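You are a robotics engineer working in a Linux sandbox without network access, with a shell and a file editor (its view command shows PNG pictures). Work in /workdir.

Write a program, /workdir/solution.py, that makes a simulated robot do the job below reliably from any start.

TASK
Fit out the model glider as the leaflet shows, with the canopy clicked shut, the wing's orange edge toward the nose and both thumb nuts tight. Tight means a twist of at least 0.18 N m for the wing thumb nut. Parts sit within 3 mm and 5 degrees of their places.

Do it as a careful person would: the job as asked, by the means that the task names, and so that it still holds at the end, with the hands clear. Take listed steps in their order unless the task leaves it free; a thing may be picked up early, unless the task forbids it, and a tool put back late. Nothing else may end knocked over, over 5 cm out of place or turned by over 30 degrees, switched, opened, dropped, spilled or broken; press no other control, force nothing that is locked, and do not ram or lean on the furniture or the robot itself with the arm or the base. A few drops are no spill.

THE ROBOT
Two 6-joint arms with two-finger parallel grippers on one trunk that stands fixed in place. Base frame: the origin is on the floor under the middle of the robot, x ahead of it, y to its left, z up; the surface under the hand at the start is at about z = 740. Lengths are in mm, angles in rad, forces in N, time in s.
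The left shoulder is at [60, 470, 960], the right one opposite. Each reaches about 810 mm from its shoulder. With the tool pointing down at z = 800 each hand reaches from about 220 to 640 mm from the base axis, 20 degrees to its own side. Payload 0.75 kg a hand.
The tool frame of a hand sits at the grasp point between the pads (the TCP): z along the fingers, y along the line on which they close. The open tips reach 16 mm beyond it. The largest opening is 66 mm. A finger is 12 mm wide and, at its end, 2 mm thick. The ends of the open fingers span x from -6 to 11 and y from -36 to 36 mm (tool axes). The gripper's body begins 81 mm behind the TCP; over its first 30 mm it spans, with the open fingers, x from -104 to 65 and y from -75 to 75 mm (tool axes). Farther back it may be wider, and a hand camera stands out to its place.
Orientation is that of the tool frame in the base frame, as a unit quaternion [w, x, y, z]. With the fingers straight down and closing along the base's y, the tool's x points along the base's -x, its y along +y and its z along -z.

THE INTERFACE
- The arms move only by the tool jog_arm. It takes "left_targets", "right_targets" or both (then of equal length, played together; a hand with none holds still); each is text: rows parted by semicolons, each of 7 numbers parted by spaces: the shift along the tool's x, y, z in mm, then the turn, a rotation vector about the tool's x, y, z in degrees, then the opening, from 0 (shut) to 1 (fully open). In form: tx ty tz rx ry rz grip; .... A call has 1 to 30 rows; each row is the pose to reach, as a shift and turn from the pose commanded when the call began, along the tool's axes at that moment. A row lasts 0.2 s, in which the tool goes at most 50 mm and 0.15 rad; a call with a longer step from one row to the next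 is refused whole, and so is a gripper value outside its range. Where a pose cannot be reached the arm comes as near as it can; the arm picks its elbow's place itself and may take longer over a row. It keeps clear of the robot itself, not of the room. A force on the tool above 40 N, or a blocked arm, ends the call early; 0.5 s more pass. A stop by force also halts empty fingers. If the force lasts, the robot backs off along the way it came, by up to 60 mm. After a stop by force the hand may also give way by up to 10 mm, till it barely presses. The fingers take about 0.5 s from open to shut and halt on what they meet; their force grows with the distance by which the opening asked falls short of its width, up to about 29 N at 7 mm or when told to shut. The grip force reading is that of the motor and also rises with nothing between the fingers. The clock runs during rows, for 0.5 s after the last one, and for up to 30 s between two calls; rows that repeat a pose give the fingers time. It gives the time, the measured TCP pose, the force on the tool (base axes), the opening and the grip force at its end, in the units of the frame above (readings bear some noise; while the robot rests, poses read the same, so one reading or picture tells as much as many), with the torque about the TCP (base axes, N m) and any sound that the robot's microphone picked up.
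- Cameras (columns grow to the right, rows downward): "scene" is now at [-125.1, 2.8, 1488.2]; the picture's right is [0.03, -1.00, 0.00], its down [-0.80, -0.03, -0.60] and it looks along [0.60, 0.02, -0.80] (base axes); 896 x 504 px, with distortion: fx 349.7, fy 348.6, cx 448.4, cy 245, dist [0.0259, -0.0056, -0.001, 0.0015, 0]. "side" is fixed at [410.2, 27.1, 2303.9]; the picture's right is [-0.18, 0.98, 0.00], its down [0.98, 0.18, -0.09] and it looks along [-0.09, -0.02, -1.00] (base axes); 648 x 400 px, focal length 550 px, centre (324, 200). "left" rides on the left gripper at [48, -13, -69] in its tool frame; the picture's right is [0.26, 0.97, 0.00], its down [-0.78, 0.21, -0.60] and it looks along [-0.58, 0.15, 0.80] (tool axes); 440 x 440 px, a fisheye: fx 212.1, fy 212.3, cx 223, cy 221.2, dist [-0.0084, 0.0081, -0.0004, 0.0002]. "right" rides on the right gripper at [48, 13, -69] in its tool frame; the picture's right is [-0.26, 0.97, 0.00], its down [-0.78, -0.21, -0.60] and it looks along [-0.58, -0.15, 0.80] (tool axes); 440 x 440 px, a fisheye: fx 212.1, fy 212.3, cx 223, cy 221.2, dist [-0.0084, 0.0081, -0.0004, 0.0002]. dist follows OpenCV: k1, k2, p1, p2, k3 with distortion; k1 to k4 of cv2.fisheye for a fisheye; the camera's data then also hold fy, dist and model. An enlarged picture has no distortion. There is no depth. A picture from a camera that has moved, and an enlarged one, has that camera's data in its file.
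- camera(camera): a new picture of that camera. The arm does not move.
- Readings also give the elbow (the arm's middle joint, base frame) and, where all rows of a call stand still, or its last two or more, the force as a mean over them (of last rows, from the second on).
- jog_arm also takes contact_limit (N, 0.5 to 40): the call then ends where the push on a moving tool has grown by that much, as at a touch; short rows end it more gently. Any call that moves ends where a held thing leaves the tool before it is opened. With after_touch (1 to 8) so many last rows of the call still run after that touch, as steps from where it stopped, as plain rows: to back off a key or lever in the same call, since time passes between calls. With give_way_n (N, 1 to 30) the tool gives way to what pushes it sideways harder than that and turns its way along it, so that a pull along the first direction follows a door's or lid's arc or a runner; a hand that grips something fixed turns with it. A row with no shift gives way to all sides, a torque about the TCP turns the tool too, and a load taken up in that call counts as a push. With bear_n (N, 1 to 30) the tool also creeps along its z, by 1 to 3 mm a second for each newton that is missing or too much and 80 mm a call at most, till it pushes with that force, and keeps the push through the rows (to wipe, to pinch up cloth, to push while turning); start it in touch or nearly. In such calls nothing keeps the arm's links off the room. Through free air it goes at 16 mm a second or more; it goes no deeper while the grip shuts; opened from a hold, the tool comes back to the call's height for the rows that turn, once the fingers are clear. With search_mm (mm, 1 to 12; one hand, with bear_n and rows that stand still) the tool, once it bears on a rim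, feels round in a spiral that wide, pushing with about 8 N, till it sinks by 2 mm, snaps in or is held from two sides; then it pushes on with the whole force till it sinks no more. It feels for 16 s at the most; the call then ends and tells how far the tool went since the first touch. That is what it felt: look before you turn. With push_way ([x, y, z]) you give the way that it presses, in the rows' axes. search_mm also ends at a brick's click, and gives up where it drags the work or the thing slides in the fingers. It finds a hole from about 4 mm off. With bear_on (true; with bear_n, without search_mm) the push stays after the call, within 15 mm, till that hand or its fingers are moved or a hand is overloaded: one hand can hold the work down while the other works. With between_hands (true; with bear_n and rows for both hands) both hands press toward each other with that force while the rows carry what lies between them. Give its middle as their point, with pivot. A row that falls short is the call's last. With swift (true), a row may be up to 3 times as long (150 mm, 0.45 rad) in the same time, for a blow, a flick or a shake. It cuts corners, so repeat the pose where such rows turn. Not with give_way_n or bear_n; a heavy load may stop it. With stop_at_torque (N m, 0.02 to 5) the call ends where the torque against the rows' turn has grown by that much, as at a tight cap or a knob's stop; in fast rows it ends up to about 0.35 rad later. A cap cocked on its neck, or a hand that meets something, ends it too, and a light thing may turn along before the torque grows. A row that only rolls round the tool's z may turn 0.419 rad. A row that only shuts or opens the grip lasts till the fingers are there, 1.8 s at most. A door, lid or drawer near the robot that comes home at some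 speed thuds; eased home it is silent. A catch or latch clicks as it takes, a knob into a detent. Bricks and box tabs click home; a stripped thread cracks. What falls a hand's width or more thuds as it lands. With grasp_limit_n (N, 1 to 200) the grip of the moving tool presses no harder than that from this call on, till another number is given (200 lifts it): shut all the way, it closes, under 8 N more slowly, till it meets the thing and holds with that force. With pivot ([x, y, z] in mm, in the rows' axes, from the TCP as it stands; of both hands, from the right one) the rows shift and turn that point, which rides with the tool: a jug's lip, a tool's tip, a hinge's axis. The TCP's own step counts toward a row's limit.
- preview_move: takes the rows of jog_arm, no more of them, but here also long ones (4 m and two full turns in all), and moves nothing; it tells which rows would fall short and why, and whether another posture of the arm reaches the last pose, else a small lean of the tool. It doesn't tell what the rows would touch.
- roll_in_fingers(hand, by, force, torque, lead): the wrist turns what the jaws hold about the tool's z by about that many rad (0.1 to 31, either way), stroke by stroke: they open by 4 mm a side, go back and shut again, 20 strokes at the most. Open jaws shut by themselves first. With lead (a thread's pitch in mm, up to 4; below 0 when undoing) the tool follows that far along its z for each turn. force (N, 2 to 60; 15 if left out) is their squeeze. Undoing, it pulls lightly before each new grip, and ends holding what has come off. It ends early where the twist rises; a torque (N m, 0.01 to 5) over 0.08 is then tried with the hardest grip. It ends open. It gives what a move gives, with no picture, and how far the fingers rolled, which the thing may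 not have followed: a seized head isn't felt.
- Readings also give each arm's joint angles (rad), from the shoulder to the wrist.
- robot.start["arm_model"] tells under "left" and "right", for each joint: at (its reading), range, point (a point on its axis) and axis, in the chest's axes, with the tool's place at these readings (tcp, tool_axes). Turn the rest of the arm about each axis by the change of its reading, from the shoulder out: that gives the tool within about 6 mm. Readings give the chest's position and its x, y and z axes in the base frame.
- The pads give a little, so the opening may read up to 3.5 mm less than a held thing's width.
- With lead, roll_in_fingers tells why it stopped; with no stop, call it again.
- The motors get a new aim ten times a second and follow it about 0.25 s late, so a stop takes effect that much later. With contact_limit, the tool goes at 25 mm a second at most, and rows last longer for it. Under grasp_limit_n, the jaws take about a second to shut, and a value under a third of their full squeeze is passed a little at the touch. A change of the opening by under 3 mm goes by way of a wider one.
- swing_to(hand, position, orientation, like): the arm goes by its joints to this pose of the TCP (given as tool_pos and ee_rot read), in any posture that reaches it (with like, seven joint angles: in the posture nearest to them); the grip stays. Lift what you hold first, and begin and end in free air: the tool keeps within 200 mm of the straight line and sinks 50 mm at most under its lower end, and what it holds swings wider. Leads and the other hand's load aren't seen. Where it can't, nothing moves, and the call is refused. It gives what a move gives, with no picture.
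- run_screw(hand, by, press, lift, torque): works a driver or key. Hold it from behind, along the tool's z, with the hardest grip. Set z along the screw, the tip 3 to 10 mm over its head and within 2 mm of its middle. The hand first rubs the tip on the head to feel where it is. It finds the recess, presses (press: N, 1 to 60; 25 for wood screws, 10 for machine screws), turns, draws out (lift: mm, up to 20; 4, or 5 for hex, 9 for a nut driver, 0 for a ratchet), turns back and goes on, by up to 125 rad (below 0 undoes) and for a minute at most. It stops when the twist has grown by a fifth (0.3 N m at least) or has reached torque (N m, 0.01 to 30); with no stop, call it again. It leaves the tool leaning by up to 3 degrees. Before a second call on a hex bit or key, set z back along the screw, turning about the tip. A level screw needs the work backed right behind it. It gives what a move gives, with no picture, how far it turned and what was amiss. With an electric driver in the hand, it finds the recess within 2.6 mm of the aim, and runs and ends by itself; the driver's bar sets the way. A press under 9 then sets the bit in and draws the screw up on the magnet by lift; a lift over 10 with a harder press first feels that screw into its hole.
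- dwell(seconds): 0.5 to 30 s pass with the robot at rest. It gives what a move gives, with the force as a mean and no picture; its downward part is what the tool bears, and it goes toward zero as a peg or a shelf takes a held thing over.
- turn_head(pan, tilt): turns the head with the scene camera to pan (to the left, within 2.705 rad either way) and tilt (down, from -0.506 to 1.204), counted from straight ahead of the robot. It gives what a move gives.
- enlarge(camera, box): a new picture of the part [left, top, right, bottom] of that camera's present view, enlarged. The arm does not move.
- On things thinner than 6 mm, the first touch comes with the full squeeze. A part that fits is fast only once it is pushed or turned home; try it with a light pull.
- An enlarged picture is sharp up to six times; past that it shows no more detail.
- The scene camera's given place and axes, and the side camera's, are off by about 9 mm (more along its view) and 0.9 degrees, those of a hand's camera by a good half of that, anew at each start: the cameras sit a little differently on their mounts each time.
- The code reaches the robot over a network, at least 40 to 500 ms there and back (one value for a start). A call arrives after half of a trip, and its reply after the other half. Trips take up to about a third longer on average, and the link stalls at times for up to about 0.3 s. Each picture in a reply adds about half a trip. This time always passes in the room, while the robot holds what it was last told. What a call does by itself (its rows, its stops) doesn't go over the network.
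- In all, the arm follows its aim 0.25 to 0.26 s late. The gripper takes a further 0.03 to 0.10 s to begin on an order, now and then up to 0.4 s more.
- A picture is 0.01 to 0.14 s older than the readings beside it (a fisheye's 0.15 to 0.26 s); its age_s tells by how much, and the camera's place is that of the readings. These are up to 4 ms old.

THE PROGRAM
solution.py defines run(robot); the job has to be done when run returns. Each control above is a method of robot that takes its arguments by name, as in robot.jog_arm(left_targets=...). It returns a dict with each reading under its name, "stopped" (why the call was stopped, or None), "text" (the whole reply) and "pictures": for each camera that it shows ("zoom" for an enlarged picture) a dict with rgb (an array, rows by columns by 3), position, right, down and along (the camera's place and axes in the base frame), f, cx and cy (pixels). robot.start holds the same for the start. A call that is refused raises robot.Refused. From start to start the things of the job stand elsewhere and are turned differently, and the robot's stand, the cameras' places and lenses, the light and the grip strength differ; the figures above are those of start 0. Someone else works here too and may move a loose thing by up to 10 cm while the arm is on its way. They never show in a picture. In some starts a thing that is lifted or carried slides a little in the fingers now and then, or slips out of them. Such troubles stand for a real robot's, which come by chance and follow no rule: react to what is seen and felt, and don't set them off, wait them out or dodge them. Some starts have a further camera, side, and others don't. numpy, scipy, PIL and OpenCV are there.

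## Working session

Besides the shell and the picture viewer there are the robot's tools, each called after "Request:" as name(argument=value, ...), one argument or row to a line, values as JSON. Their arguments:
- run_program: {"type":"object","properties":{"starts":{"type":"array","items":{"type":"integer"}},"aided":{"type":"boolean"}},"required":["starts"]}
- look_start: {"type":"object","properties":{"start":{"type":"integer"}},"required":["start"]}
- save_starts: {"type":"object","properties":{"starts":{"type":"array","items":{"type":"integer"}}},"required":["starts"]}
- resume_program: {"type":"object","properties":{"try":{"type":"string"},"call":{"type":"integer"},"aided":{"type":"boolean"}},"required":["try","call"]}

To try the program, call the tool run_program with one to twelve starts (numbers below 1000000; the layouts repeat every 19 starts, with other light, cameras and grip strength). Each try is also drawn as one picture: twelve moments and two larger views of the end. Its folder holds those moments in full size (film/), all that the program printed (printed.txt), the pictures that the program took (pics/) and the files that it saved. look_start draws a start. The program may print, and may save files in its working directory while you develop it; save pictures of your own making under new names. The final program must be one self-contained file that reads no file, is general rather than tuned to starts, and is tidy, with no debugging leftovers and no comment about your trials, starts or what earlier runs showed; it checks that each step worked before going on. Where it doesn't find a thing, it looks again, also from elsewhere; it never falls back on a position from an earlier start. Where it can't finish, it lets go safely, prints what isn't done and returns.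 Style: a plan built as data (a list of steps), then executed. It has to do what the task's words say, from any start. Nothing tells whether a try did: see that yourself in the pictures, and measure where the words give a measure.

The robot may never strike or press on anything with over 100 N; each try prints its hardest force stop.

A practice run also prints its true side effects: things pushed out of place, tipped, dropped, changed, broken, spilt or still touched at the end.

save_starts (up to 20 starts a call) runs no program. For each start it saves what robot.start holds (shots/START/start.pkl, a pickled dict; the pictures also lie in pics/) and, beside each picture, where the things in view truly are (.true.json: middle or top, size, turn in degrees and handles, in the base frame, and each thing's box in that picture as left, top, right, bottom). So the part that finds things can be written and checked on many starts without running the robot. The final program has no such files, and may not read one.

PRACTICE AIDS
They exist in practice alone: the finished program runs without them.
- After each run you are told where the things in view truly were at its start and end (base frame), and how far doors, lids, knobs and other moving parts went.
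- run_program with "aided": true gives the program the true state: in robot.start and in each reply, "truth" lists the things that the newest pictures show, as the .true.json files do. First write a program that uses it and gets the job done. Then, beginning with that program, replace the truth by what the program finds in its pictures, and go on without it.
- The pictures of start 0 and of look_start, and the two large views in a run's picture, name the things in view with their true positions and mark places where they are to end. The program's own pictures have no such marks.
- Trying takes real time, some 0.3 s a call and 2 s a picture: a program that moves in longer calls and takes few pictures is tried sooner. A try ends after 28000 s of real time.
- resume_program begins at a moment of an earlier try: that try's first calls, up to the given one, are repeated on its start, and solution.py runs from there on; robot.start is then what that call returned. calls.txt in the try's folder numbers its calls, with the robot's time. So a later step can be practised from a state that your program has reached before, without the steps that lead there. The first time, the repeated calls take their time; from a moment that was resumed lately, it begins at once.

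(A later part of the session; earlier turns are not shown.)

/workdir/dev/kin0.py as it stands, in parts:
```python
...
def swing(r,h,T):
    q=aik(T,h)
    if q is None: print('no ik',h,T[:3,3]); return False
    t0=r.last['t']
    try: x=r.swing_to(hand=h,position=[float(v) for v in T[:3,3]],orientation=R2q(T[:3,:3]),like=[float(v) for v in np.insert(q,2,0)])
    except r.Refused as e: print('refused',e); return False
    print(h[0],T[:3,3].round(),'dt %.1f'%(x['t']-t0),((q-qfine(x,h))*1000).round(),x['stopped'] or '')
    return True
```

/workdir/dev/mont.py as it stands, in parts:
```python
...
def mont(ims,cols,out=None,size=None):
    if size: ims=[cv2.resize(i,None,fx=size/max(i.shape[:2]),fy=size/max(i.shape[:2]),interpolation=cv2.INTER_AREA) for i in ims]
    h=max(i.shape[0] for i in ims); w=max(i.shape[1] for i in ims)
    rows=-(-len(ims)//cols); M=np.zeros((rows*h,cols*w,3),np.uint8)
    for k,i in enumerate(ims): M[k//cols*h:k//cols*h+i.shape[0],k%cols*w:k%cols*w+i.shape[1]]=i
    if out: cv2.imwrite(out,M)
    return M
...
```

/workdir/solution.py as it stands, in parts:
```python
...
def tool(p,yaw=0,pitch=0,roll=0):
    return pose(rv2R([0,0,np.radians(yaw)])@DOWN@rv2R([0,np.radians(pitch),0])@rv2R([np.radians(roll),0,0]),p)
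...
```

View /workdir/w/m.png

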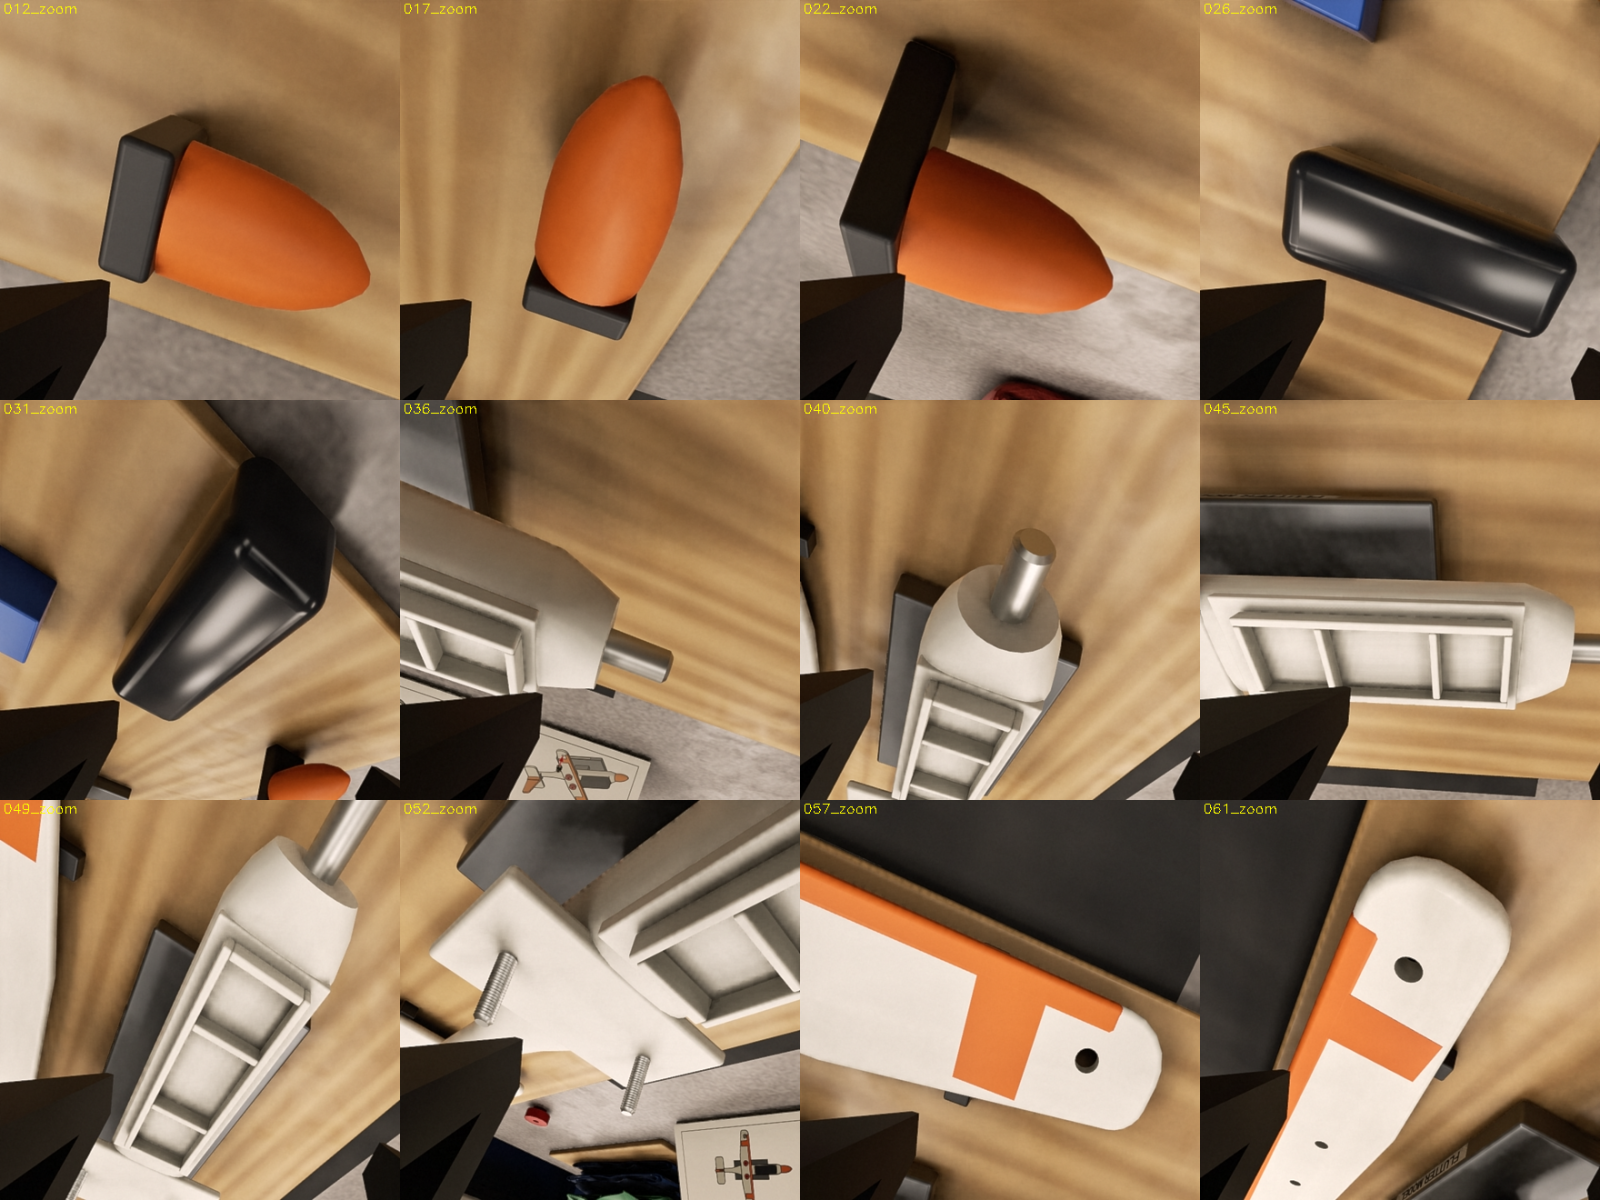

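View /workdir/w/m2.png

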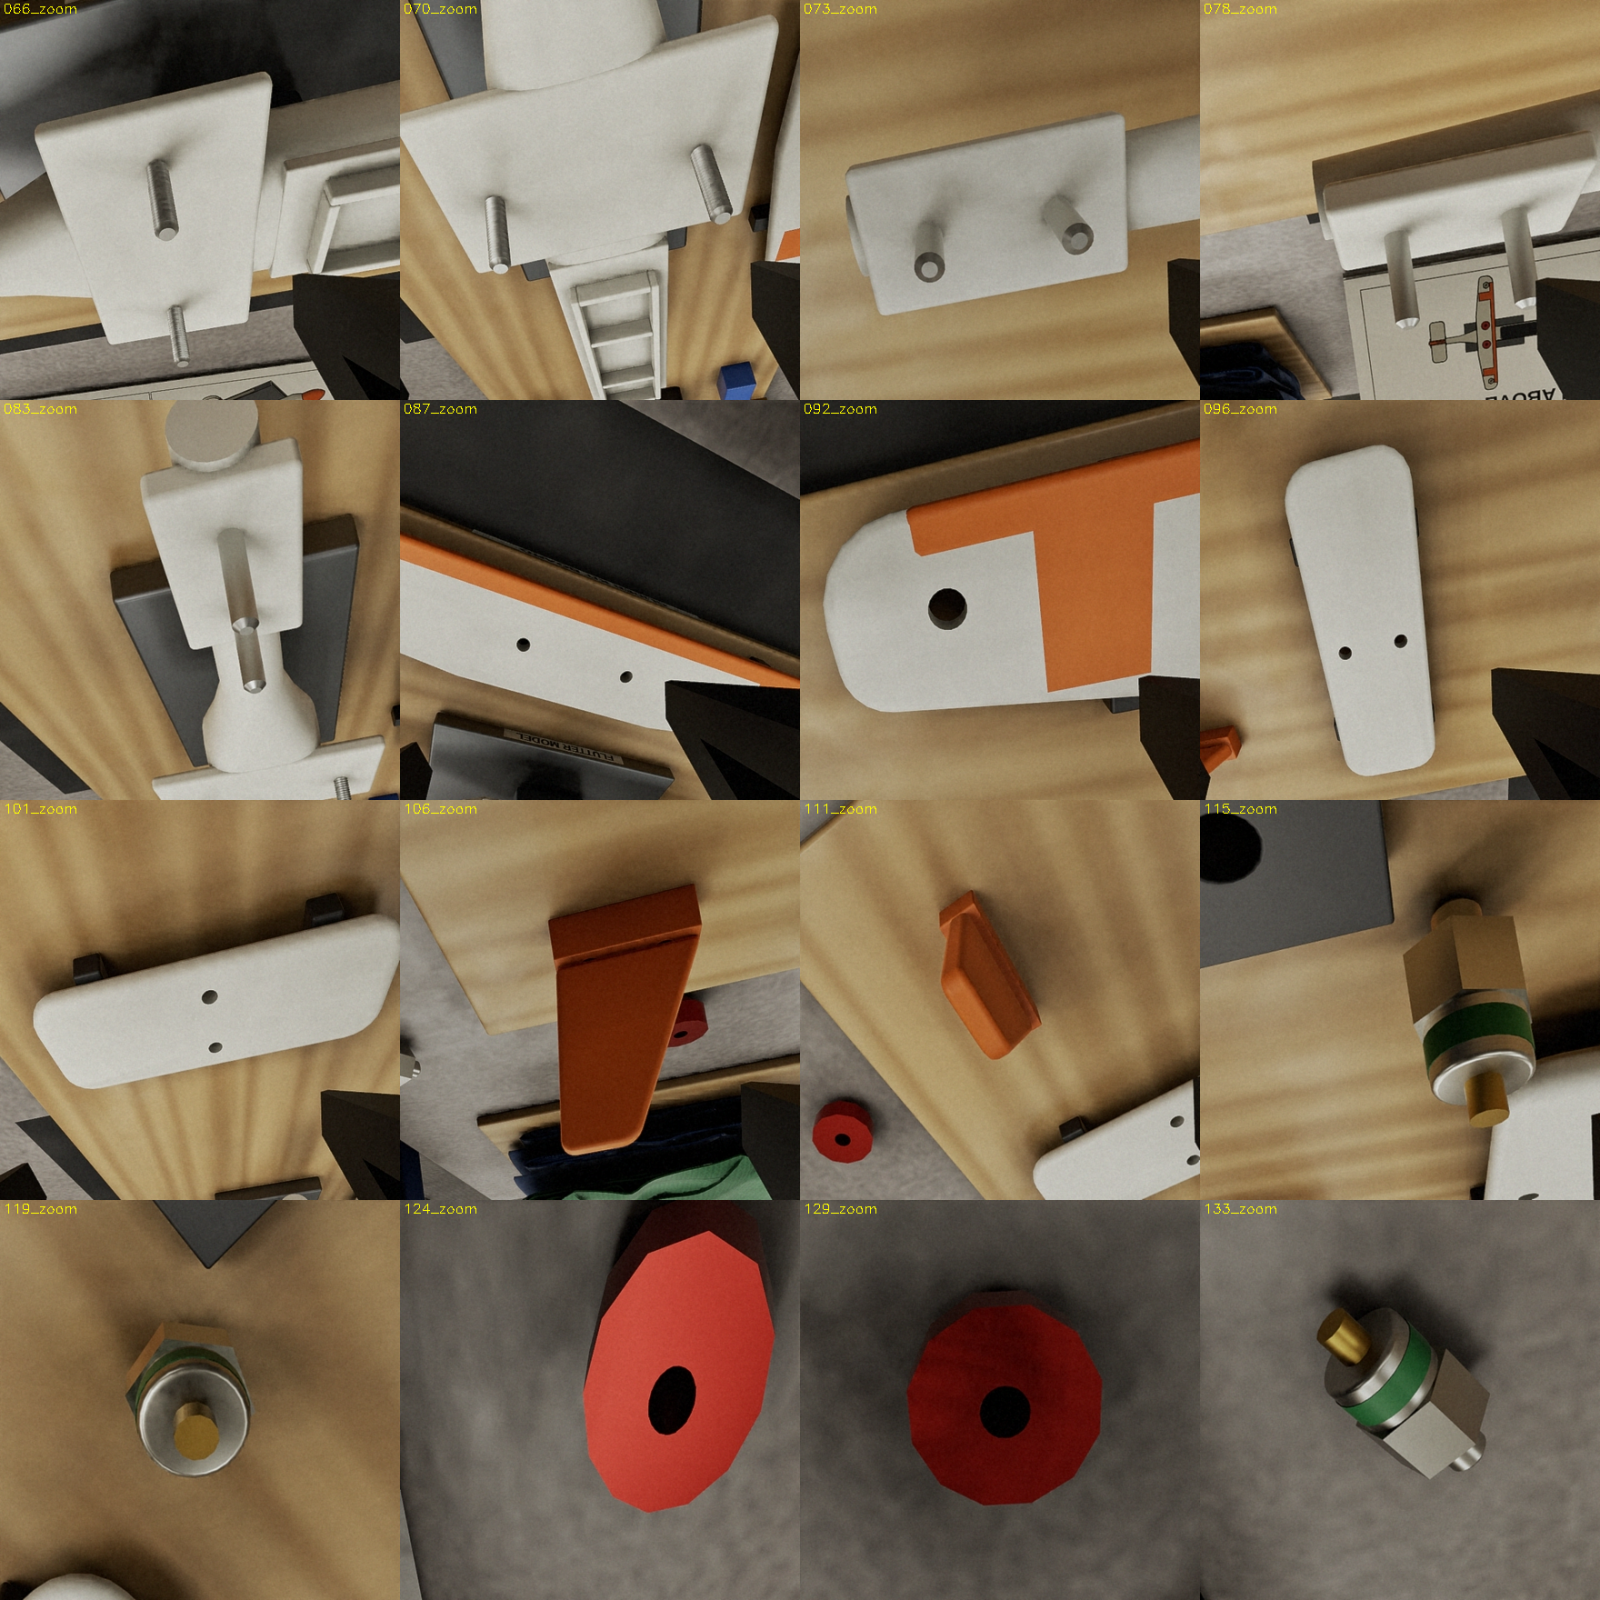

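```bash
cd /workdir; mkdir -p src
cat > src/a_geometry.py <<'E'
"""Fits out the model glider as the leaflet shows.

The kit, its parts and the grippers are described as convex solids. Fitting their edges to the
pictures tells where the parts lie, how they sit in the fingers and where the hands truly are.
Lengths are in mm. The kit frame has its origin in the middle of the board's top, x away from the
robot, y toward the glider's nose and z up.
"""
import itertools
from collections import namedtuple

import cv2
import numpy as np
from scipy.spatial import ConvexHull
from scipy.spatial.transform import Rotation

X, Y, Z = np.eye(3)
DEG = np.pi / 180


# ---------------------------------------------------------------- rigid motions

def skew(v):
    return np.array([[0, -v[2], v[1]], [v[2], 0, -v[0]], [-v[1], v[0], 0.0]])


def rotation(vector):
    return cv2.Rodrigues(np.asarray(vector, float))[0]


def rotvec(R):
    return Rotation.from_matrix(R[:3, :3]).as_rotvec()


def pose(R=None, p=(0, 0, 0)):
    T = np.eye(4)
    if R is not None:
        T[:3, :3] = R[:3, :3]
    T[:3, 3] = p
    return T


def shift(*p):
    return pose(None, np.ravel(p))


def turn(axis, angle):
    return pose(rotation(np.asarray(axis, float) * angle))


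def inverse(T):
    return pose(T[:3, :3].T, -T[:3, :3].T @ T[:3, 3])


def apply(T, points):
    return np.asarray(points, float) @ T[:3, :3].T + T[:3, 3]


def nudge(T, twist):
    """T shifted by twist[:3] and turned about its own origin by twist[3:], in the outer axes."""
    return pose(rotation(twist[3:]) @ T[:3, :3], T[:3, 3] + twist[:3])


def twist_between(A, B):
    """The twist that nudges A onto B."""
    return np.r_[B[:3, 3] - A[:3, 3], rotvec(B[:3, :3] @ A[:3, :3].T)]


def unit(v):
    return v / np.maximum(np.linalg.norm(v, axis=-1, keepdims=True), 1e-12)


def angle_between(a, b):
    return float(np.arccos(np.clip(unit(a) @ unit(b), -1, 1)))


def swing_onto(a, b):
    """The least rotation that takes direction a to direction b."""
    axis = np.cross(a, b)
    if np.linalg.norm(axis) < 1e-9:
        axis = np.cross(a, np.eye(3)[np.argmin(np.abs(a))])
    return rotation(unit(axis) * angle_between(a, b))


def wrap(angle, period=2 * np.pi):
    return (angle + period / 2) % period - period / 2


# ---------------------------------------------------------------- solids

def rounded(corners, radius, steps=3):
    """Outline of a convex polygon (anticlockwise) with its corners rounded."""
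    corners = np.asarray(corners, float)
    radii = np.broadcast_to(radius, len(corners))
    outline = []
    for before, here, after, r in zip(np.roll(corners, 1, 0), corners, np.roll(corners, -1, 0), radii):
        a, b = unit(here - before), unit(after - here)
        start = np.arctan2(-a[0], a[1])
        bend = wrap(np.arctan2(-b[0], b[1]) - start)
        centre = here + unit(b - a) * r / np.cos(bend / 2)
        angles = start + bend * np.linspace(0, 1, steps + 1 if r else 1)
        outline += list(centre + r * np.c_[np.cos(angles), np.sin(angles)])
    return np.array(outline)


def inset(outline, by):
    a = unit(outline - np.roll(outline, 1, 0))
    b = np.roll(a, -1, 0)
    inward = np.c_[-(a + b)[:, 1], (a + b)[:, 0]] / (1 + (a * b).sum(1, keepdims=True))
    return outline + by * inward


def slab(outline, z0, z1, below=0.0, above=0.0):
    """Corners of a prism whose lower and upper edges are rounded."""
    def levels(z, r, inward):
        angles = np.array([0, 0.5, 1] if r else [0]) * np.pi / 2
        return [(z + inward * r * (1 - np.sin(t)), r * (1 - np.cos(t))) for t in angles]
    outline = np.asarray(outline, float)
    return np.vstack([np.c_[inset(outline, by), np.full(len(outline), z)]
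                      for z, by in levels(z0, below, 1) + levels(z1, above, -1)])


def rectangle(x0, x1, y0, y1):
    return np.array([(x0, y0), (x1, y0), (x1, y1), (x0, y1)], float)


def box(x0, x1, y0, y1, z0, z1, radius=0.0):
    if not radius:
        return slab(rectangle(x0, x1, y0, y1), z0, z1)
    return slab(rounded(rectangle(x0, x1, y0, y1), radius * 1.01, 2), z0, z1, radius, radius)


def lathe(profile, at=(0, 0, 0), axis=Z, sides=20):
    """Corners of a convex body of revolution, from (height, radius) pairs."""
    angles = np.arange(sides) * 2 * np.pi / sides
    points = np.vstack([np.c_[r * np.cos(angles), r * np.sin(angles), np.full(sides, h)] for h, r in profile])
    return points @ swing_onto(Z, axis).T + at


def disc(at, radius):
    return lathe([(-0.3, radius), (0.05, radius)], at, sides=16)


class Solid:
    """A convex solid of one material."""

    def __init__(self, material, corners):
        self.material = material
        self.corners = np.asarray(corners, float)
        self.hull = ConvexHull(self.corners)
        self.planes = self.hull.equations[np.unique(self.hull.equations.round(4) + 0.0, axis=0, return_index=True)[1]]
        self.middle = (self.corners.min(0) + self.corners.max(0)) / 2
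        self.radius = np.linalg.norm(self.corners - self.middle, axis=1).max()

    def edges(self):
        """Yields both ends of each edge and the normals of the faces beside it."""
        normals = self.hull.equations[:, :3]
        for face, (ends, others) in enumerate(zip(self.hull.simplices, self.hull.neighbors)):
            for k, other in enumerate(others):
                if face < other and normals[face] @ normals[other] < 0.99999:
                    yield ends[k - 1], ends[k - 2], normals[face], normals[other]


class Shape:
    """A rigid set of solids, with its edges cut into short pieces."""

    def __init__(self, *solids):
        self.solids = [Solid(material, corners) for material, corners in solids]
        self.corners = np.vstack([s.corners for s in self.solids])
        self.middles = np.array([s.middle for s in self.solids])
        self.radii = np.array([s.radius for s in self.solids])
        pieces, normals, first = [], [], 0
        for number, solid in enumerate(self.solids):
            for i, j, one, other in solid.edges():
                count = int(np.linalg.norm(solid.corners[i] - solid.corners[j]) / 15) + 1
                for k in range(count):
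                    pieces.append((number, first + i, first + j, k / count, (k + 1) / count))
                    normals.append((one, other))
            first += len(solid.corners)
        pieces = np.array(pieces)
        self.edge_solid = pieces[:, 0].astype(int)
        self.edge_ends = pieces[:, 1:3].astype(int)
        self.edge_span = pieces[:, 3:]
        self.edge_normals = np.array(normals)
        self.edge_sharp = (self.edge_normals[:, 0] * self.edge_normals[:, 1]).sum(1) < np.cos(55 * DEG)

    def along_edges(self, pieces, fraction):
        a, b = self.corners[self.edge_ends[pieces].T]
        low, high = self.edge_span[pieces].T
        return a + (b - a) * (low + (high - low) * fraction)[:, None]

    def depth_inside(self, points, margin):
        """How deep the deepest of the points lies in the shape grown by margin."""
        deepest = 0.0
        near = np.linalg.norm(points[:, None] - self.middles, axis=2) < self.radii + margin
        for k in np.flatnonzero(near.any(0)):
            planes = self.solids[k].planes
            deepest = max(deepest, margin - (points[near[:, k]] @ planes[:, :3].T + planes[:, 3]).max(1).min())
        return deepest


class Body:
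    """A shape at a pose. Bodies that are only masks hide others and are not fitted themselves."""

    def __init__(self, shape, T, mask=False):
        self.shape, self.T, self.mask = shape, T, mask
E
cat > src/c_vision.py <<'E'
# ---------------------------------------------------------------- pictures

CHANNELS = np.array([[0.33, 0.34, 0.33], [0.9, -0.9, 0.0], [0.0, 0.9, -0.9]], np.float32)


class View:
    """A picture with its lens and the camera's pose in the kit frame."""

    def __init__(self, picture, T=None):
        self.rgb = picture["rgb"]
        self.given = pose(Rotation.from_matrix(np.c_[picture["right"], picture["down"], picture["along"]]).as_matrix(),
                          picture["position"])
        self.T = self.given if T is None else T
        self.focal = np.array([picture["f"], picture.get("fy", picture["f"])], float)
        self.centre = np.array([picture["cx"], picture["cy"]], float) - 0.5
        self.model = picture.get("model")
        self.dist = np.array(picture.get("dist", [0] * 5), float)
        self.size = np.array(self.rgb.shape[1::-1])
        self.signal = cv2.GaussianBlur(self.rgb.astype(np.float32) @ CHANNELS.T, (0, 0), 0.6)

    def pixels(self, points):
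        """Pixels of points that are given in the camera's frame."""
        k = self.dist
        if self.model == "fisheye":
            r = np.maximum(np.hypot(points[:, 0], points[:, 1]), 1e-9)
            t = np.arctan2(r, points[:, 2])
            flat = points[:, :2] * (t * np.polyval([k[3], k[2], k[1], k[0], 1], np.minimum(t * t, 2)) / r)[:, None]
        else:
            x, y = np.clip(points[:, :2] / np.maximum(points[:, 2:], 1e-3), -2, 2).T
            r2 = x * x + y * y
            radial = 1 + r2 * (k[0] + r2 * (k[1] + r2 * k[4]))
            flat = np.c_[x * radial + 2 * k[2] * x * y + k[3] * (r2 + 2 * x * x),
                         y * radial + 2 * k[3] * x * y + k[2] * (r2 + 2 * y * y)]
        return flat * self.focal + self.centre

    def project(self, points):
        return self.pixels(apply(inverse(self.T), np.atleast_2d(points)))

    def rays(self, pixels):
        """Unit directions through pixels, in the kit frame."""
        pixels = np.atleast_2d(pixels).astype(float)
        flat = (pixels - self.centre) / self.focal
        for _ in range(4):
            if self.model == "fisheye":
                t = np.maximum(np.linalg.norm(flat, axis=1, keepdims=True), 1e-9)
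                ahead = np.c_[flat * np.sin(t) / t, np.cos(t)]
            else:
                ahead = unit(np.c_[flat, np.ones(len(flat))])
            flat = flat + (pixels - self.pixels(ahead)) / self.focal
        return ahead @ self.T[:3, :3].T

    def at_height(self, pixels, z):
        """Where the rays through pixels meet a level plane."""
        rays = self.rays(pixels)
        return self.T[:3, 3] + rays * ((z - self.T[2, 3]) / np.minimum(rays[:, 2], -1e-3))[:, None]

    def shows(self, pixels, margin=3):
        inside = ((pixels > margin) & (pixels < self.size - 1 - margin)).all(1)
        if self.model == "fisheye":
            flat = np.abs(pixels - self.centre) / self.focal
            t = np.maximum(np.linalg.norm(flat, axis=1), 1e-6)
            inside &= (t < 1.4) & (flat.max(1) * np.tan(np.minimum(t, 1.4)) / t < FISHEYE_FIELD)
        return inside

    def read(self, image, pixels):
        pixels = np.asarray(pixels, np.float32)
        grid = pixels if pixels.ndim == 3 else pixels[None]
        values = cv2.remap(image, grid[..., 0], grid[..., 1], cv2.INTER_LINEAR, borderMode=cv2.BORDER_REPLICATE)
        return values if pixels.ndim == 3 else values[0]


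Hits = namedtuple("Hits", "depth body solid colour normal")


def cast(eye, rays, bodies):
    """What each ray from the eye meets first. A body number of -1 stands for nothing."""
    count = len(rays)
    hits = Hits(np.full(count, 1e5), np.full(count, -1), np.full(count, -1), np.full((count, 3), np.nan), np.zeros((count, 3)))
    for number, body in enumerate(bodies):
        origin, ways = apply(inverse(body.T), eye), rays @ body.T[:3, :3]
        toward = body.shape.middles - origin
        ahead = ways @ toward.T
        near = ((toward ** 2).sum(1) - ahead ** 2 < body.shape.radii ** 2) & (ahead > -body.shape.radii)
        for k in np.flatnonzero(near.any(0)):
            solid, which = body.shape.solids[k], np.flatnonzero(near[:, k])
            slope = ways[which] @ solid.planes[:, :3].T + 1e-12
            reach = -(solid.planes[:, :3] @ origin + solid.planes[:, 3]) / slope
            entries = np.where(slope < 0, reach, -np.inf)
            face = entries.argmax(1)
            enter = entries[np.arange(len(which)), face]
            met = (enter > 0) & (enter < np.where(slope > 0, reach, np.inf).min(1)) & (enter < hits.depth[which])
            which = which[met]
            hits.depth[which], hits.body[which], hits.solid[which] = enter[met], number, k
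            hits.colour[which] = COLOURS.get(solid.material, np.nan)
            hits.normal[which] = solid.planes[face[met], :3] @ body.T[:3, :3].T
    return hits


class Edges:
    """Points on the edges of one body that a view should show, and the edges found near them."""

    def __init__(self, view, body, bodies, most=400, spacing=3.0):
        self.view, self.body = view, body
        shape = body.shape
        everything = np.arange(len(shape.edge_solid))
        to_camera = inverse(view.T) @ body.T
        eye = inverse(to_camera)[:3, 3]
        starts, ends = shape.along_edges(everything, 0.0), shape.along_edges(everything, 1.0)
        facing = np.einsum("nij,nj->ni", shape.edge_normals, eye - starts) > 0
        pieces = np.flatnonzero((facing[:, 0] != facing[:, 1]) | (facing.all(1) & shape.edge_sharp))
        a, b = (view.pixels(apply(to_camera, p[pieces])) for p in (starts, ends))
        lengths = np.linalg.norm(b - a, axis=1) * (view.shows(a) | view.shows(b) | view.shows((a + b) / 2))
        total = np.r_[0, np.cumsum(lengths)]
        marks = np.arange(spacing / 2, total[-1], max(spacing, total[-1] / (2 * most)))
        k = np.searchsorted(total, marks) - 1
        self.pieces, self.fraction = pieces[k], (marks - total[k]) / lengths[k]
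        self.points = shape.along_edges(self.pieces, self.fraction)
        tangent = unit(ends - starts)[self.pieces]
        self.uv = self.project()
        self.tangent = unit(view.pixels(apply(to_camera, self.points + 0.1 * tangent)) - self.uv)
        self.across = self.tangent[:, ::-1] * (1, -1)
        self.range = np.linalg.norm(self.points - eye, axis=1)
        self.contrast = np.zeros((len(marks), 3))
        self.keep(view.shows(self.uv))
        if len(self.uv):
            self.keep_visible(bodies)
        self.keep(np.linspace(0, len(self.uv) - 1, min(most, len(self.uv))).astype(int))

    def keep(self, which):
        for name in ("pieces", "fraction", "points", "uv", "tangent", "across", "range", "contrast"):
            setattr(self, name, getattr(self, name)[which])

    def keep_visible(self, bodies):
        """Keeps the points that nothing hides and that have unlike surfaces on their two sides."""
        view, count = self.view, len(self.uv)
        sides = np.vstack([self.uv + 0.8 * self.across, self.uv - 0.8 * self.across, self.uv])
        hits = cast(view.T[:3, 3], view.rays(sides), bodies)
        depth, body, solid, colour, normal = (h.reshape(3, count, *h.shape[1:]) for h in hits)
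        own = (body[:2] == bodies.index(self.body)) & (solid[:2] == self.body.shape.edge_solid[self.pieces])
        masked = np.array([b.mask for b in bodies] + [False])[body].any(0)
        lit = np.nan_to_num(colour[:2]) * (0.8 + 0.2 * normal[:2, :, 2:])
        self.contrast = np.where(np.isnan(colour[:2]).any(0), 0, lit[0] - lit[1]) @ CHANNELS.T
        unlike = (~(colour[0] == colour[1]).all(1) & ((solid[0] != solid[1]) | (body[0] != body[1]))
                  | ((normal[0] * normal[1]).sum(1) < 0.7) | (np.abs(depth[0] - depth[1]) > 8))
        self.keep(own.any(0) & ~masked & unlike & (depth[2] > self.range - 0.7))

    def project(self):
        return self.view.pixels(apply(inverse(self.view.T) @ self.body.T, self.points))

    def search(self, reach):
        """Finds up to four steps in the picture across each point, within reach pixels."""
        offsets = np.arange(-reach - 1.0, reach + 1.1, 0.5)
        line = self.uv[:, None] + self.across[:, None] * offsets[:, None]
        profile = sum(self.view.read(self.view.signal, line + s * self.tangent[:, None]) for s in (-1.3, 0, 1.3)) / 3
        slope = profile[:, 2:] - profile[:, :-2]
        size = np.linalg.norm(slope, axis=2)
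        known = np.linalg.norm(self.contrast, axis=1, keepdims=True) > 45
        agreement = np.einsum("nkc,nc->nk", unit(slope), unit(self.contrast))
        merit = np.where(known, np.clip(0.5 + agreement, 0, 1), 0.8) * size
        left, mid, right = size[:, :-2], size[:, 1:-1], size[:, 2:]
        merit = np.where((mid >= left) & (mid > right), merit[:, 1:-1], 0)
        place = offsets[2:-2] + 0.25 * np.clip((right - left) / np.maximum(2 * mid - left - right, 1e-6), -1, 1)
        best = np.argsort(-merit, axis=1)[:, :4]
        self.found = np.take_along_axis(place, best, 1)
        strength = np.take_along_axis(merit, best, 1)
        self.strength = np.where(strength > 3.5, strength ** 2 / (strength ** 2 + 8 ** 2), 0) * np.sqrt(strength / (strength[:, :1] + 1e-6))

    def match(self, tolerance):
        """Distances in pixels from the points to their likeliest edges, and how far to trust them."""
        apart = self.found - ((self.project() - self.uv) * self.across).sum(1, keepdims=True)
        trust = self.strength / (1 + (apart / tolerance) ** 2) ** 2
        best = trust.argmax(1)[:, None]
        return np.take_along_axis(apart, best, 1)[:, 0], np.take_along_axis(trust, best, 1)[:, 0]

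    def slopes(self):
        """How the points move across their edges, in pixels, per shift along the kit's axes."""
        points = apply(self.body.T, self.points)
        here = self.view.project(points)
        return points, np.stack([((self.view.project(points + 0.05 * axis) - here) * self.across).sum(1) for axis in (X, Y, Z)], 1) / 0.05

    def noise(self):
        return np.hypot(0.8, 0.35 * self.view.focal[0] / self.range)

    def support(self):
        """The share of the points that lie on an edge of the picture."""
        if len(self.uv) < 6:
            return 0.0
        self.search(3)
        return float(self.match(1.5 * self.noise()[:, None])[1].mean())


Unknown = namedtuple("Unknown", "things prior information")


def spread(shift_mm, turn_deg):
    """The information matrix of a pose that is known to about so many mm and degrees."""
    return np.diag(np.r_[np.broadcast_to(shift_mm, 3), np.broadcast_to(turn_deg, 3) * DEG] ** -2.0)


def unknown(things, information):
    """Views or bodies that move as one, expected where the first of them is now."""
    return Unknown(things, things[0].T.copy(), information)


def fit(sights, unknowns, reaches=(10, 5, 3)):
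    """Moves the unknowns till the bodies' edges lie on those in the pictures.

    A sight is a view, the bodies whose edges count in it, and all bodies that may hide them.
    Returns the information that the pictures gave about the unknowns.
    """
    size = 6 * len(unknowns)
    seen = np.zeros((size, size))
    for reach in reaches:
        edges = [Edges(view, body, bodies) for view, counted, bodies in sights for body in counted]
        edges = [e for e in edges if len(e.uv)]
        for e in edges:
            e.search(reach)
        for tolerance in np.geomspace(reach * 0.8, reach * 0.25, 5):
            seen, pull = np.zeros((size, size)), np.zeros(size)
            for e in edges:
                noise = e.noise()
                apart, trust = e.match(np.maximum(tolerance, noise)[:, None])
                points, slopes = e.slopes()
                J = np.zeros((len(points), size))
                for k, u in enumerate(unknowns):
                    sign = (e.body in u.things) - (e.view in u.things)
                    if sign:
                        J[:, 6 * k:6 * k + 6] = sign * np.c_[slopes, np.cross(points - u.things[0].T[:3, 3], slopes)]
                weighted = J.T * (trust / np.maximum(noise, tolerance) ** 2)
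                seen += weighted @ J
                pull += weighted @ apart
            total = seen.copy()
            for k, u in enumerate(unknowns):
                block = slice(6 * k, 6 * k + 6)
                total[block, block] += u.information
                pull[block] += u.information @ twist_between(u.things[0].T, u.prior)
            for u, step in zip(unknowns, np.linalg.solve(total, pull).reshape(-1, 6)):
                motion = nudge(u.things[0].T, step) @ inverse(u.things[0].T)
                for thing in u.things:
                    thing.T = motion @ thing.T
    return seen
E
cat > dev/par0.py <<'E'
# parametric model for measuring (dev only)
P0=dict(bx=135,by=430,fx=10,fz=56,fr=22,fy0=155,fy1=-32,cr=16,cy=174,pr=6,py=196,br0=19.,by1=-80,br=10,by2=-180,
 dw=20,dy0=33,dy1=155,dz=78,ww=16.5,wy0=43,wy1=150,wz=85,wt=3,w1=75,w2=119,
 sx=46,sy0=-32,sy1=26,sz0=72,sz1=78,stx=30,sty=-4,str=3,stz=99,
 tw=12,ty0=-178,ty1=-126,tz0=64,tz1=70,p0=-166,p1=-141,pinr=2.5,pinz=88,
 ax=45,ay0=-70,ay1=115,az=12,
 hx0=-122,hx1=-82,hy0=-415,hy1=-315,hz=6,hh0=-390,hh1=-340,hhr=4.5,
 nx=16,ny0=313,ny1=323,nz=50,nx0=90,
 wle=28,wte=-28,wmid=60,wtip=177,wtt=-10,wr=14,wr2=14,wth=8,whx=0,why=30,whr=3.3,wsx=5,wsy=152,wsr=4.2,wox=16,woy=158,wo1=105,wo2=130,wo3=-12,wer=3,
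 px=23,pyy=63,prr=12,pth=8,phr=2.8,ph0=-12.5,ph1=12.5,per=3,
 f0=-22,f1=22,fw=6.5,fb=12,ft=4,fa0=-21,fa1=21,fb0=-30,fb1=-6,fh=75,frr=5,
 n0=16,n1=15.6,n2=14,n3=10.5,n4=5,n5=1.5,nh1=12,nh2=24,nh3=36,nh4=46,nh5=50.5,
 cl=57,cw=20,ch=32,crr=7,cer=6,
 nur=13.3,nuh=15,nuo=3.4,
 e0=4,e1=5,e2=19,e3=8,e4=29,e5=3,e6=36,e7=21,e8=26,ehex=9.81)
def solids(P):
    g=type('g',(),P); x=g.fx
    S={}
    S['kit']=[('wood',box(-g.bx,g.bx,-g.by,g.by,-12,0)),
      ('grey',box(x-g.ax,x+g.ax,g.ay0,g.ay1,0,g.az,1.5)),
      ('white',lathe([(g.fy1,g.fr),(g.fy0,g.fr),(g.cy,g.cr)],(x,0,g.fz),Y,28)),
      ('white',lathe([(g.by1,g.br),(g.fy1,g.br0)],(x,0,g.fz),Y)),
      ('white',lathe([(g.by2,g.br),(g.by1,g.br)],(x,0,g.fz),Y)),
      ('steel',lathe([(g.cy,g.pr),(g.py-1,g.pr),(g.py,g.pr-1)],(x,0,g.fz),Y)),
      ('white',box(x-g.dw,x+g.dw,g.dy0,g.dy1,g.dz-8,g.dz)),
      *[('white',box(x+s*g.ww-g.wt*(s>0),x+s*g.ww+g.wt*(s<0),g.wy0,g.wy1,g.dz,g.wz)) for s in(-1,1)],
      *[('white',box(x-g.ww+g.wt,x+g.ww-g.wt,y,y+g.wt,g.dz,g.wz)) for y in(g.wy0,g.w1,g.w2,g.wy1-g.wt)],
      ('white',box(x-g.sx,x+g.sx,g.sy0,g.sy1,g.sz0,g.sz1,1.5)),
      *[('steel',lathe([(g.sz1,g.str),(g.stz-1,g.str),(g.stz,g.str-1)],(x+s*g.stx,g.sty,0),sides=12)) for s in(-1,1)],
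      ('white',box(x-g.tw,x+g.tw,g.ty0,g.ty1,g.tz0,g.tz1,1.5)),
      *[('steel',lathe([(g.tz1,g.pinr),(g.pinz-1,g.pinr),(g.pinz,g.pinr-1)],(x,y,0),sides=12)) for y in(g.p0,g.p1)],
      ('grey',box(g.hx0,g.hx1,g.hy0,g.hy1,0,g.hz)),
      *[('hole',disc(((g.hx0+g.hx1)/2,y,g.hz),g.hhr)) for y in(g.hh0,g.hh1)],
      ('black',box(g.nx0-g.nx,g.nx0+g.nx,g.ny0,g.ny1,0,g.nz,1.5))]
    # wing: span along x, leading edge toward +y, underside at z=0
    out=rounded([(-g.wmid,g.wte),(g.wmid,g.wte),(g.wtip,g.wtt),(g.wtip,g.wle),(-g.wtip,g.wle),(-g.wtip,g.wtt)],[0,0,g.wr,g.wr2,g.wr2,g.wr])
    S['wing']=[('white',slab(out,0,g.wth,g.wer,g.wer)),
      ('orange',box(-g.woy,g.woy,g.wox,g.wle+0.3,-0.3,g.wth+0.3,2.0)),
      *[('orange',box(*sorted((s*g.wo1,s*g.wo2)),g.wo3,g.wox+2,g.wth-1,g.wth+0.2)) for s in(-1,1)],
      *[('hole',disc((s*g.why,g.whx,g.wth),g.whr)) for s in(-1,1)],
      *[('hole',disc((s*g.wsy,g.wsx,g.wth),g.wsr)) for s in(-1,1)]]
    S['tailplane']=[('white',slab(rounded(rectangle(-g.pyy,g.pyy,-g.px,g.px),g.prr),0,g.pth,g.per,g.per)),*[('hole',disc((0,y,g.pth),g.phr)) for y in(g.ph0,g.ph1)]]
    side=slab(rounded([(g.fa0,g.fb-1),(g.fa1,g.fb-1),(g.fb1,g.fh),(g.fb0,g.fh)],[0,0,g.frr,g.frr]),-g.ft,g.ft,1.5,1.5)[:,[2,0,1]]
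    S['fin']=[('orange',box(-g.fw,g.fw,g.f0,g.f1,0,g.fb)),('orange',side)]
    S['nose']=[('orange',lathe([(0,g.n0),(g.nh1,g.n1),(g.nh2,g.n2),(g.nh3,g.n3),(g.nh4,g.n4),(g.nh5,g.n5)],axis=Y,sides=24))]
    S['canopy']=[('black',slab(rounded(rectangle(-g.cw,g.cw,-g.cl,g.cl),g.crr),0,g.ch,0,g.cer))]
    S['nut']=[('red',lathe([(0,g.nur),(g.nuh,g.nur)],sides=12)),('hole',disc((0,0,g.nuh),g.nuo))]
    S['sensor']=[('steel',lathe([(0,g.e0),(g.e1,g.e0)],sides=12)),('steel',lathe([(g.e1,g.ehex),(g.e2,g.ehex)],sides=6)),('steel',lathe([(g.e2,g.e3),(g.e4-1,g.e3),(g.e4,g.e3-1)],sides=16)),
       ('green',lathe([(g.e7,g.e3+.15),(g.e8,g.e3+.15)],sides=16)),('gold',lathe([(g.e4,g.e5),(g.e6,g.e5)],sides=12))]
    S['ballast']=[('gold',box(-13,13,-12,12,0,24))]; S['battery']=[('blue',box(-13,13,-20,20,0,24))]; S['logger']=[('green',box(-13,13,-14,14,0,24))]
    return S
FISHEYE_FIELD=1.9
COLOURS=dict(wood=(200,160,100),white=(220,215,205),grey=(70,70,70),black=(35,33,32),hole=(25,22,20),orange=(205,90,30),red=(190,40,35),blue=(55,85,160),green=(50,120,65),table=(140,132,126),finger=(22,20,18))
E
cat > dev/vis0.py <<'E'
import pickle,sys,glob,time
for f in('/workdir/src/a_geometry.py','/workdir/dev/par0.py','/workdir/src/c_vision.py'): exec(compile(open(f).read(),f,'exec'))
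sys.path.insert(0,'/workdir/dev'); from mont import mont
np.set_printoptions(precision=2,suppress=True,linewidth=200)
def draw(view,counted,bodies,scale=1,most=1500):
    im=cv2.resize(view.rgb[...,::-1],None,fx=scale,fy=scale,interpolation=cv2.INTER_CUBIC)
    for b in counted:
        e=Edges(view,b,bodies,most)
        if not len(e.uv): continue
        e.search(3); a,t=e.match(1.5*e.noise()[:,None])
        for u,tt in zip(e.uv,t):
            x,y=((u+.5)*scale).astype(int); im[y:y+1+(scale>1),x:x+1+(scale>1)]=(0,255,0) if tt>.3 else (255,0,255)
    return im
E
python3 - <<'E'
exec(open('/workdir/dev/vis0.py').read())
log=pickle.load(open('/workdir/runs/007_start0/log.pkl','rb'))
pics=[(n,k,r) for n,k,r,t in log if n in('camera','enlarge')]
a=np.mean([r['pictures']['left']['rgb'] for n,k,r in pics if n=='camera' and k['camera']=='left'],0).mean(2)
v=View([r['pictures']['left'] for n,k,r in pics if n=='camera' and k['camera']=='left'][0])
for u in ([(x,y) for y in(0,) for x in range(0,440)],[(x,x) for x in range(220)],[(x,60) for x in range(220)],[(439-x,60) for x in range(220)]):
    u=[p for p in u if a[p[1],p[0]]>12]
    if u: d=v.rays(u[0])@v.T[:3,:3]; print(u[0],d/d[0,2])
for n,k,r,t in log:
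    if r.get('stopped'): print(k,r['right_tool_pos'],r['right_ee_rot'],r['right_wrist_force'])
E
```

```text
(133, 0) [[-0.78 -1.91  1.  ]]
(54, 54) [[-1.45 -1.43  1.  ]]
(47, 60) [[-1.52 -1.39  1.  ]]
(400, 60) [[ 1.56 -1.41  1.  ]]
{'hand': 'right', 'position': [303.9019542877246, -543.0, 801.3422776463077], 'orientation': [0.3420201433256687, 0.0, 0.9396926207859084, 0.0], 'like': [-0.5634962481211492, 0.11480924829487732, 0.0, 2.882476914848046, -0.6765402709968393, -0.5804289443236467, 0.1405346964645804]} [364.6, -529.1, 825.1] [0.331, -0.171, 0.926, -0.068] [-5.6, 3.1, 1.0]
```

```bash
cd /workdir; python3 - <<'E'
s=open('src/c_vision.py').read()
a=s.index('        if self.model == "fisheye":\n            flat = np.abs'); b=s.index('        return inside')
s=s[:a]+'''        if self.model == "fisheye":
            inside &= np.linalg.norm((pixels - self.centre) / self.focal, axis=1) < FISHEYE_FIELD
'''+s[b:]
open('src/c_vision.py','w').write(s)
E
sed -i 's/FISHEYE_FIELD=1.9/FISHEYE_FIELD=1.06/' dev/par0.py
cat > dev/geo.py <<'E'
exec(open('/workdir/dev/vis0.py').read())
import json
B=shift(395,-45,752)
def place0():
    return dict(kit=('kit',np.eye(4)),wing=('wing',shift(-100,0,10)@turn(Z,90*DEG)),tailplane=('tailplane',shift(40,-270,10)),fin=('fin',shift(75,-369,0)),
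      nose=('nose',shift(90,323,34)),canopy=('canopy',shift(-23,382,0)@turn(Z,2*DEG)),battery=('battery',shift(-90,320,0)),ballast=('ballast',shift(-125,413,0)@turn(Z,86*DEG)),
      logger=('logger',shift(-138,460,-12)@turn(Z,88*DEG)),nut=('nut',shift(-67,-485,-12)@turn(Z,-116*DEG)),sensor=('sensor',shift(-57,-300,0)@turn(Z,101*DEG)))
def fingermask(h):
    return Shape(*[('finger',np.array([(-9,s*31,18),(9,s*31,18),(-9,s*38,18),(9,s*38,18),(-30,s*30,-85),(30,s*30,-85),(-30,s*95,-85),(30,s*95,-85),(25,s*80,-45),(-25,s*80,-45)])) for s in(-1,1)])
def mountT(h):
    s=-1 if h=='left' else 1
    R=Rotation.from_matrix(np.c_[[-s*0.26,0.97,0],[-0.78,-s*0.21,-0.6],[-0.58,-s*0.15,0.8]]).as_matrix()
    return pose(R,[48,13*s,-69])
def load():
    log=pickle.load(open('/workdir/runs/007_start0/log.pkl','rb')); G=[]; last=None
    for n,k,r,t in log:
        if 'left_tool_pos' in r: last=r
        if n=='camera': G.append(dict(cam=k['camera'],views=[View(r['pictures'][k['camera']])],r=last))
        if n=='enlarge': G[-1]['views'].append(View(r['pictures']['zoom']))
    for g in G:
        for v in g['views']: v.T=inverse(B)@v.given
    return G
TABLE=Body(Shape(('table',box(-190,500,-560,560,-40,-12.01))),np.eye(4))
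def scene(g,bodies):
    all=list(bodies.values())+[TABLE]
    if g['cam']!='scene': all.append(Body(fingermask(g['cam']),g['views'][0].T@inverse(mountT(g['cam'])),True))
    return all
def mk(P,poses):
    S={k:Shape(*v) for k,v in solids(P).items()}
    return {k:Body(S[s],T.copy()) for k,(s,T) in poses.items()}
if __name__=='__main__':
    G=load(); bodies=mk(P0,place0()); ims=[]
    for g in G:
        t=time.time(); v=g['views'][0]; T0=v.T.copy(); u=unknown(g['views'],spread(8,4))
        for re in([24,14],[8,5,3]): fit([(v,list(bodies.values()),scene(g,bodies))],[u],re)
        d=twist_between(T0,v.T); print(g['cam'],d[:3],d[3:]/DEG,'%.2f %.2fs'%(Edges(v,bodies['kit'],scene(g,bodies)).support(),time.time()-t))
        ims.append(draw(v,bodies.values(),scene(g,bodies)))
    pickle.dump([g['views'][0].T for g in G],open('w/cams.pkl','wb'))
    mont(ims[1:4]+ims[7:10]+ims[14:20],4,'w/m.png',400)
E
python3 dev/geo.py
```

```text
scene [  1.51   2.98 -13.65] [ 0.88 -0.74  0.32] 0.52 0.24s
left [-0.11 -3.01  4.73] [-2.68 -0.04  5.89] 0.65 0.08s
left [-3.43  3.18  5.52] [-1.79  2.13  6.11] 0.63 0.19s
left [-4.29  0.46  1.79] [-4.32  1.07  5.51] 0.49 0.09s
left [-1.5  -0.35  4.33] [-3.67 -0.51  6.22] 0.65 0.12s
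left [-4.73  4.32  4.19] [-2.13  1.72  6.16] 0.54 0.20s
left [-4.16 -0.41  2.43] [-4.43  1.96  5.05] 0.44 0.15s
left [-6.56  1.    5.05] [-2.15  2.22  5.88] 0.46 0.19s
left [-2.8  -3.98  7.89] [-3.89  2.13  4.6 ] 0.48 0.17s
left [-7.08 -1.74  4.07] [-2.69  2.16  5.53] 0.38 0.17s
left [-3.56  2.29  8.08] [-3.11  3.16  4.93] 0.48 0.16s
left [-4.93 -6.94  5.09] [-2.75  0.19  5.62] 0.53 0.18s
left [-8.84 -3.37  1.05] [-2.21  1.9   6.76] 0.40 0.18s
right [ 9.02 -6.61 -2.34] [-1.31  3.01  2.58] 0.46 0.17s
right [ 5.33  9.13 -3.42] [ 1.66 -1.61  2.65] 0.41 0.18s
right [ 3.14 -4.39 -6.91] [2.09 1.   3.55] 0.34 0.15s
right [  7.25 -11.97 -11.65] [-3.83  0.59  1.17] 0.28 0.13s
right [ 7.91  7.15 -1.98] [ 1.73 -3.07  1.66] 0.42 0.18s
right [ 3.8  -0.71 -6.98] [0.34 1.13 3.23] 0.41 0.19s
right [  6.47   1.08 -12.34] [-0.04  1.87  2.96] 0.41 0.17s
right [ 4.8  -0.96 -9.61] [1.1  0.63 2.9 ] 0.29 0.13s
right [ 8.96  5.39 -4.44] [ 1.84 -2.53  2.31] 0.52 0.20s
right [  8.   -10.75  -2.71] [-2.79  0.41  0.38] 0.63 0.08s
right [ 6.14  4.11 -5.09] [ 1.05 -0.84  3.1 ] 0.57 0.17s
right [  4.68 -11.    -4.69] [-3.44  0.38  0.75] 0.25 0.13s
right [ 6.25  0.21 -7.15] [1.44 1.17 2.69] 0.35 0.19s
right [-4.25  4.8  -3.71] [-7.88 -2.51 -0.82] 0.77 0.08s
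right [ 4.98  1.26 -7.98] [ 1.05 -0.46  2.16] 0.52 0.18s
right [-1.19 -1.84 -5.64] [-2.03 -3.24  1.12] 0.72 0.06s
```

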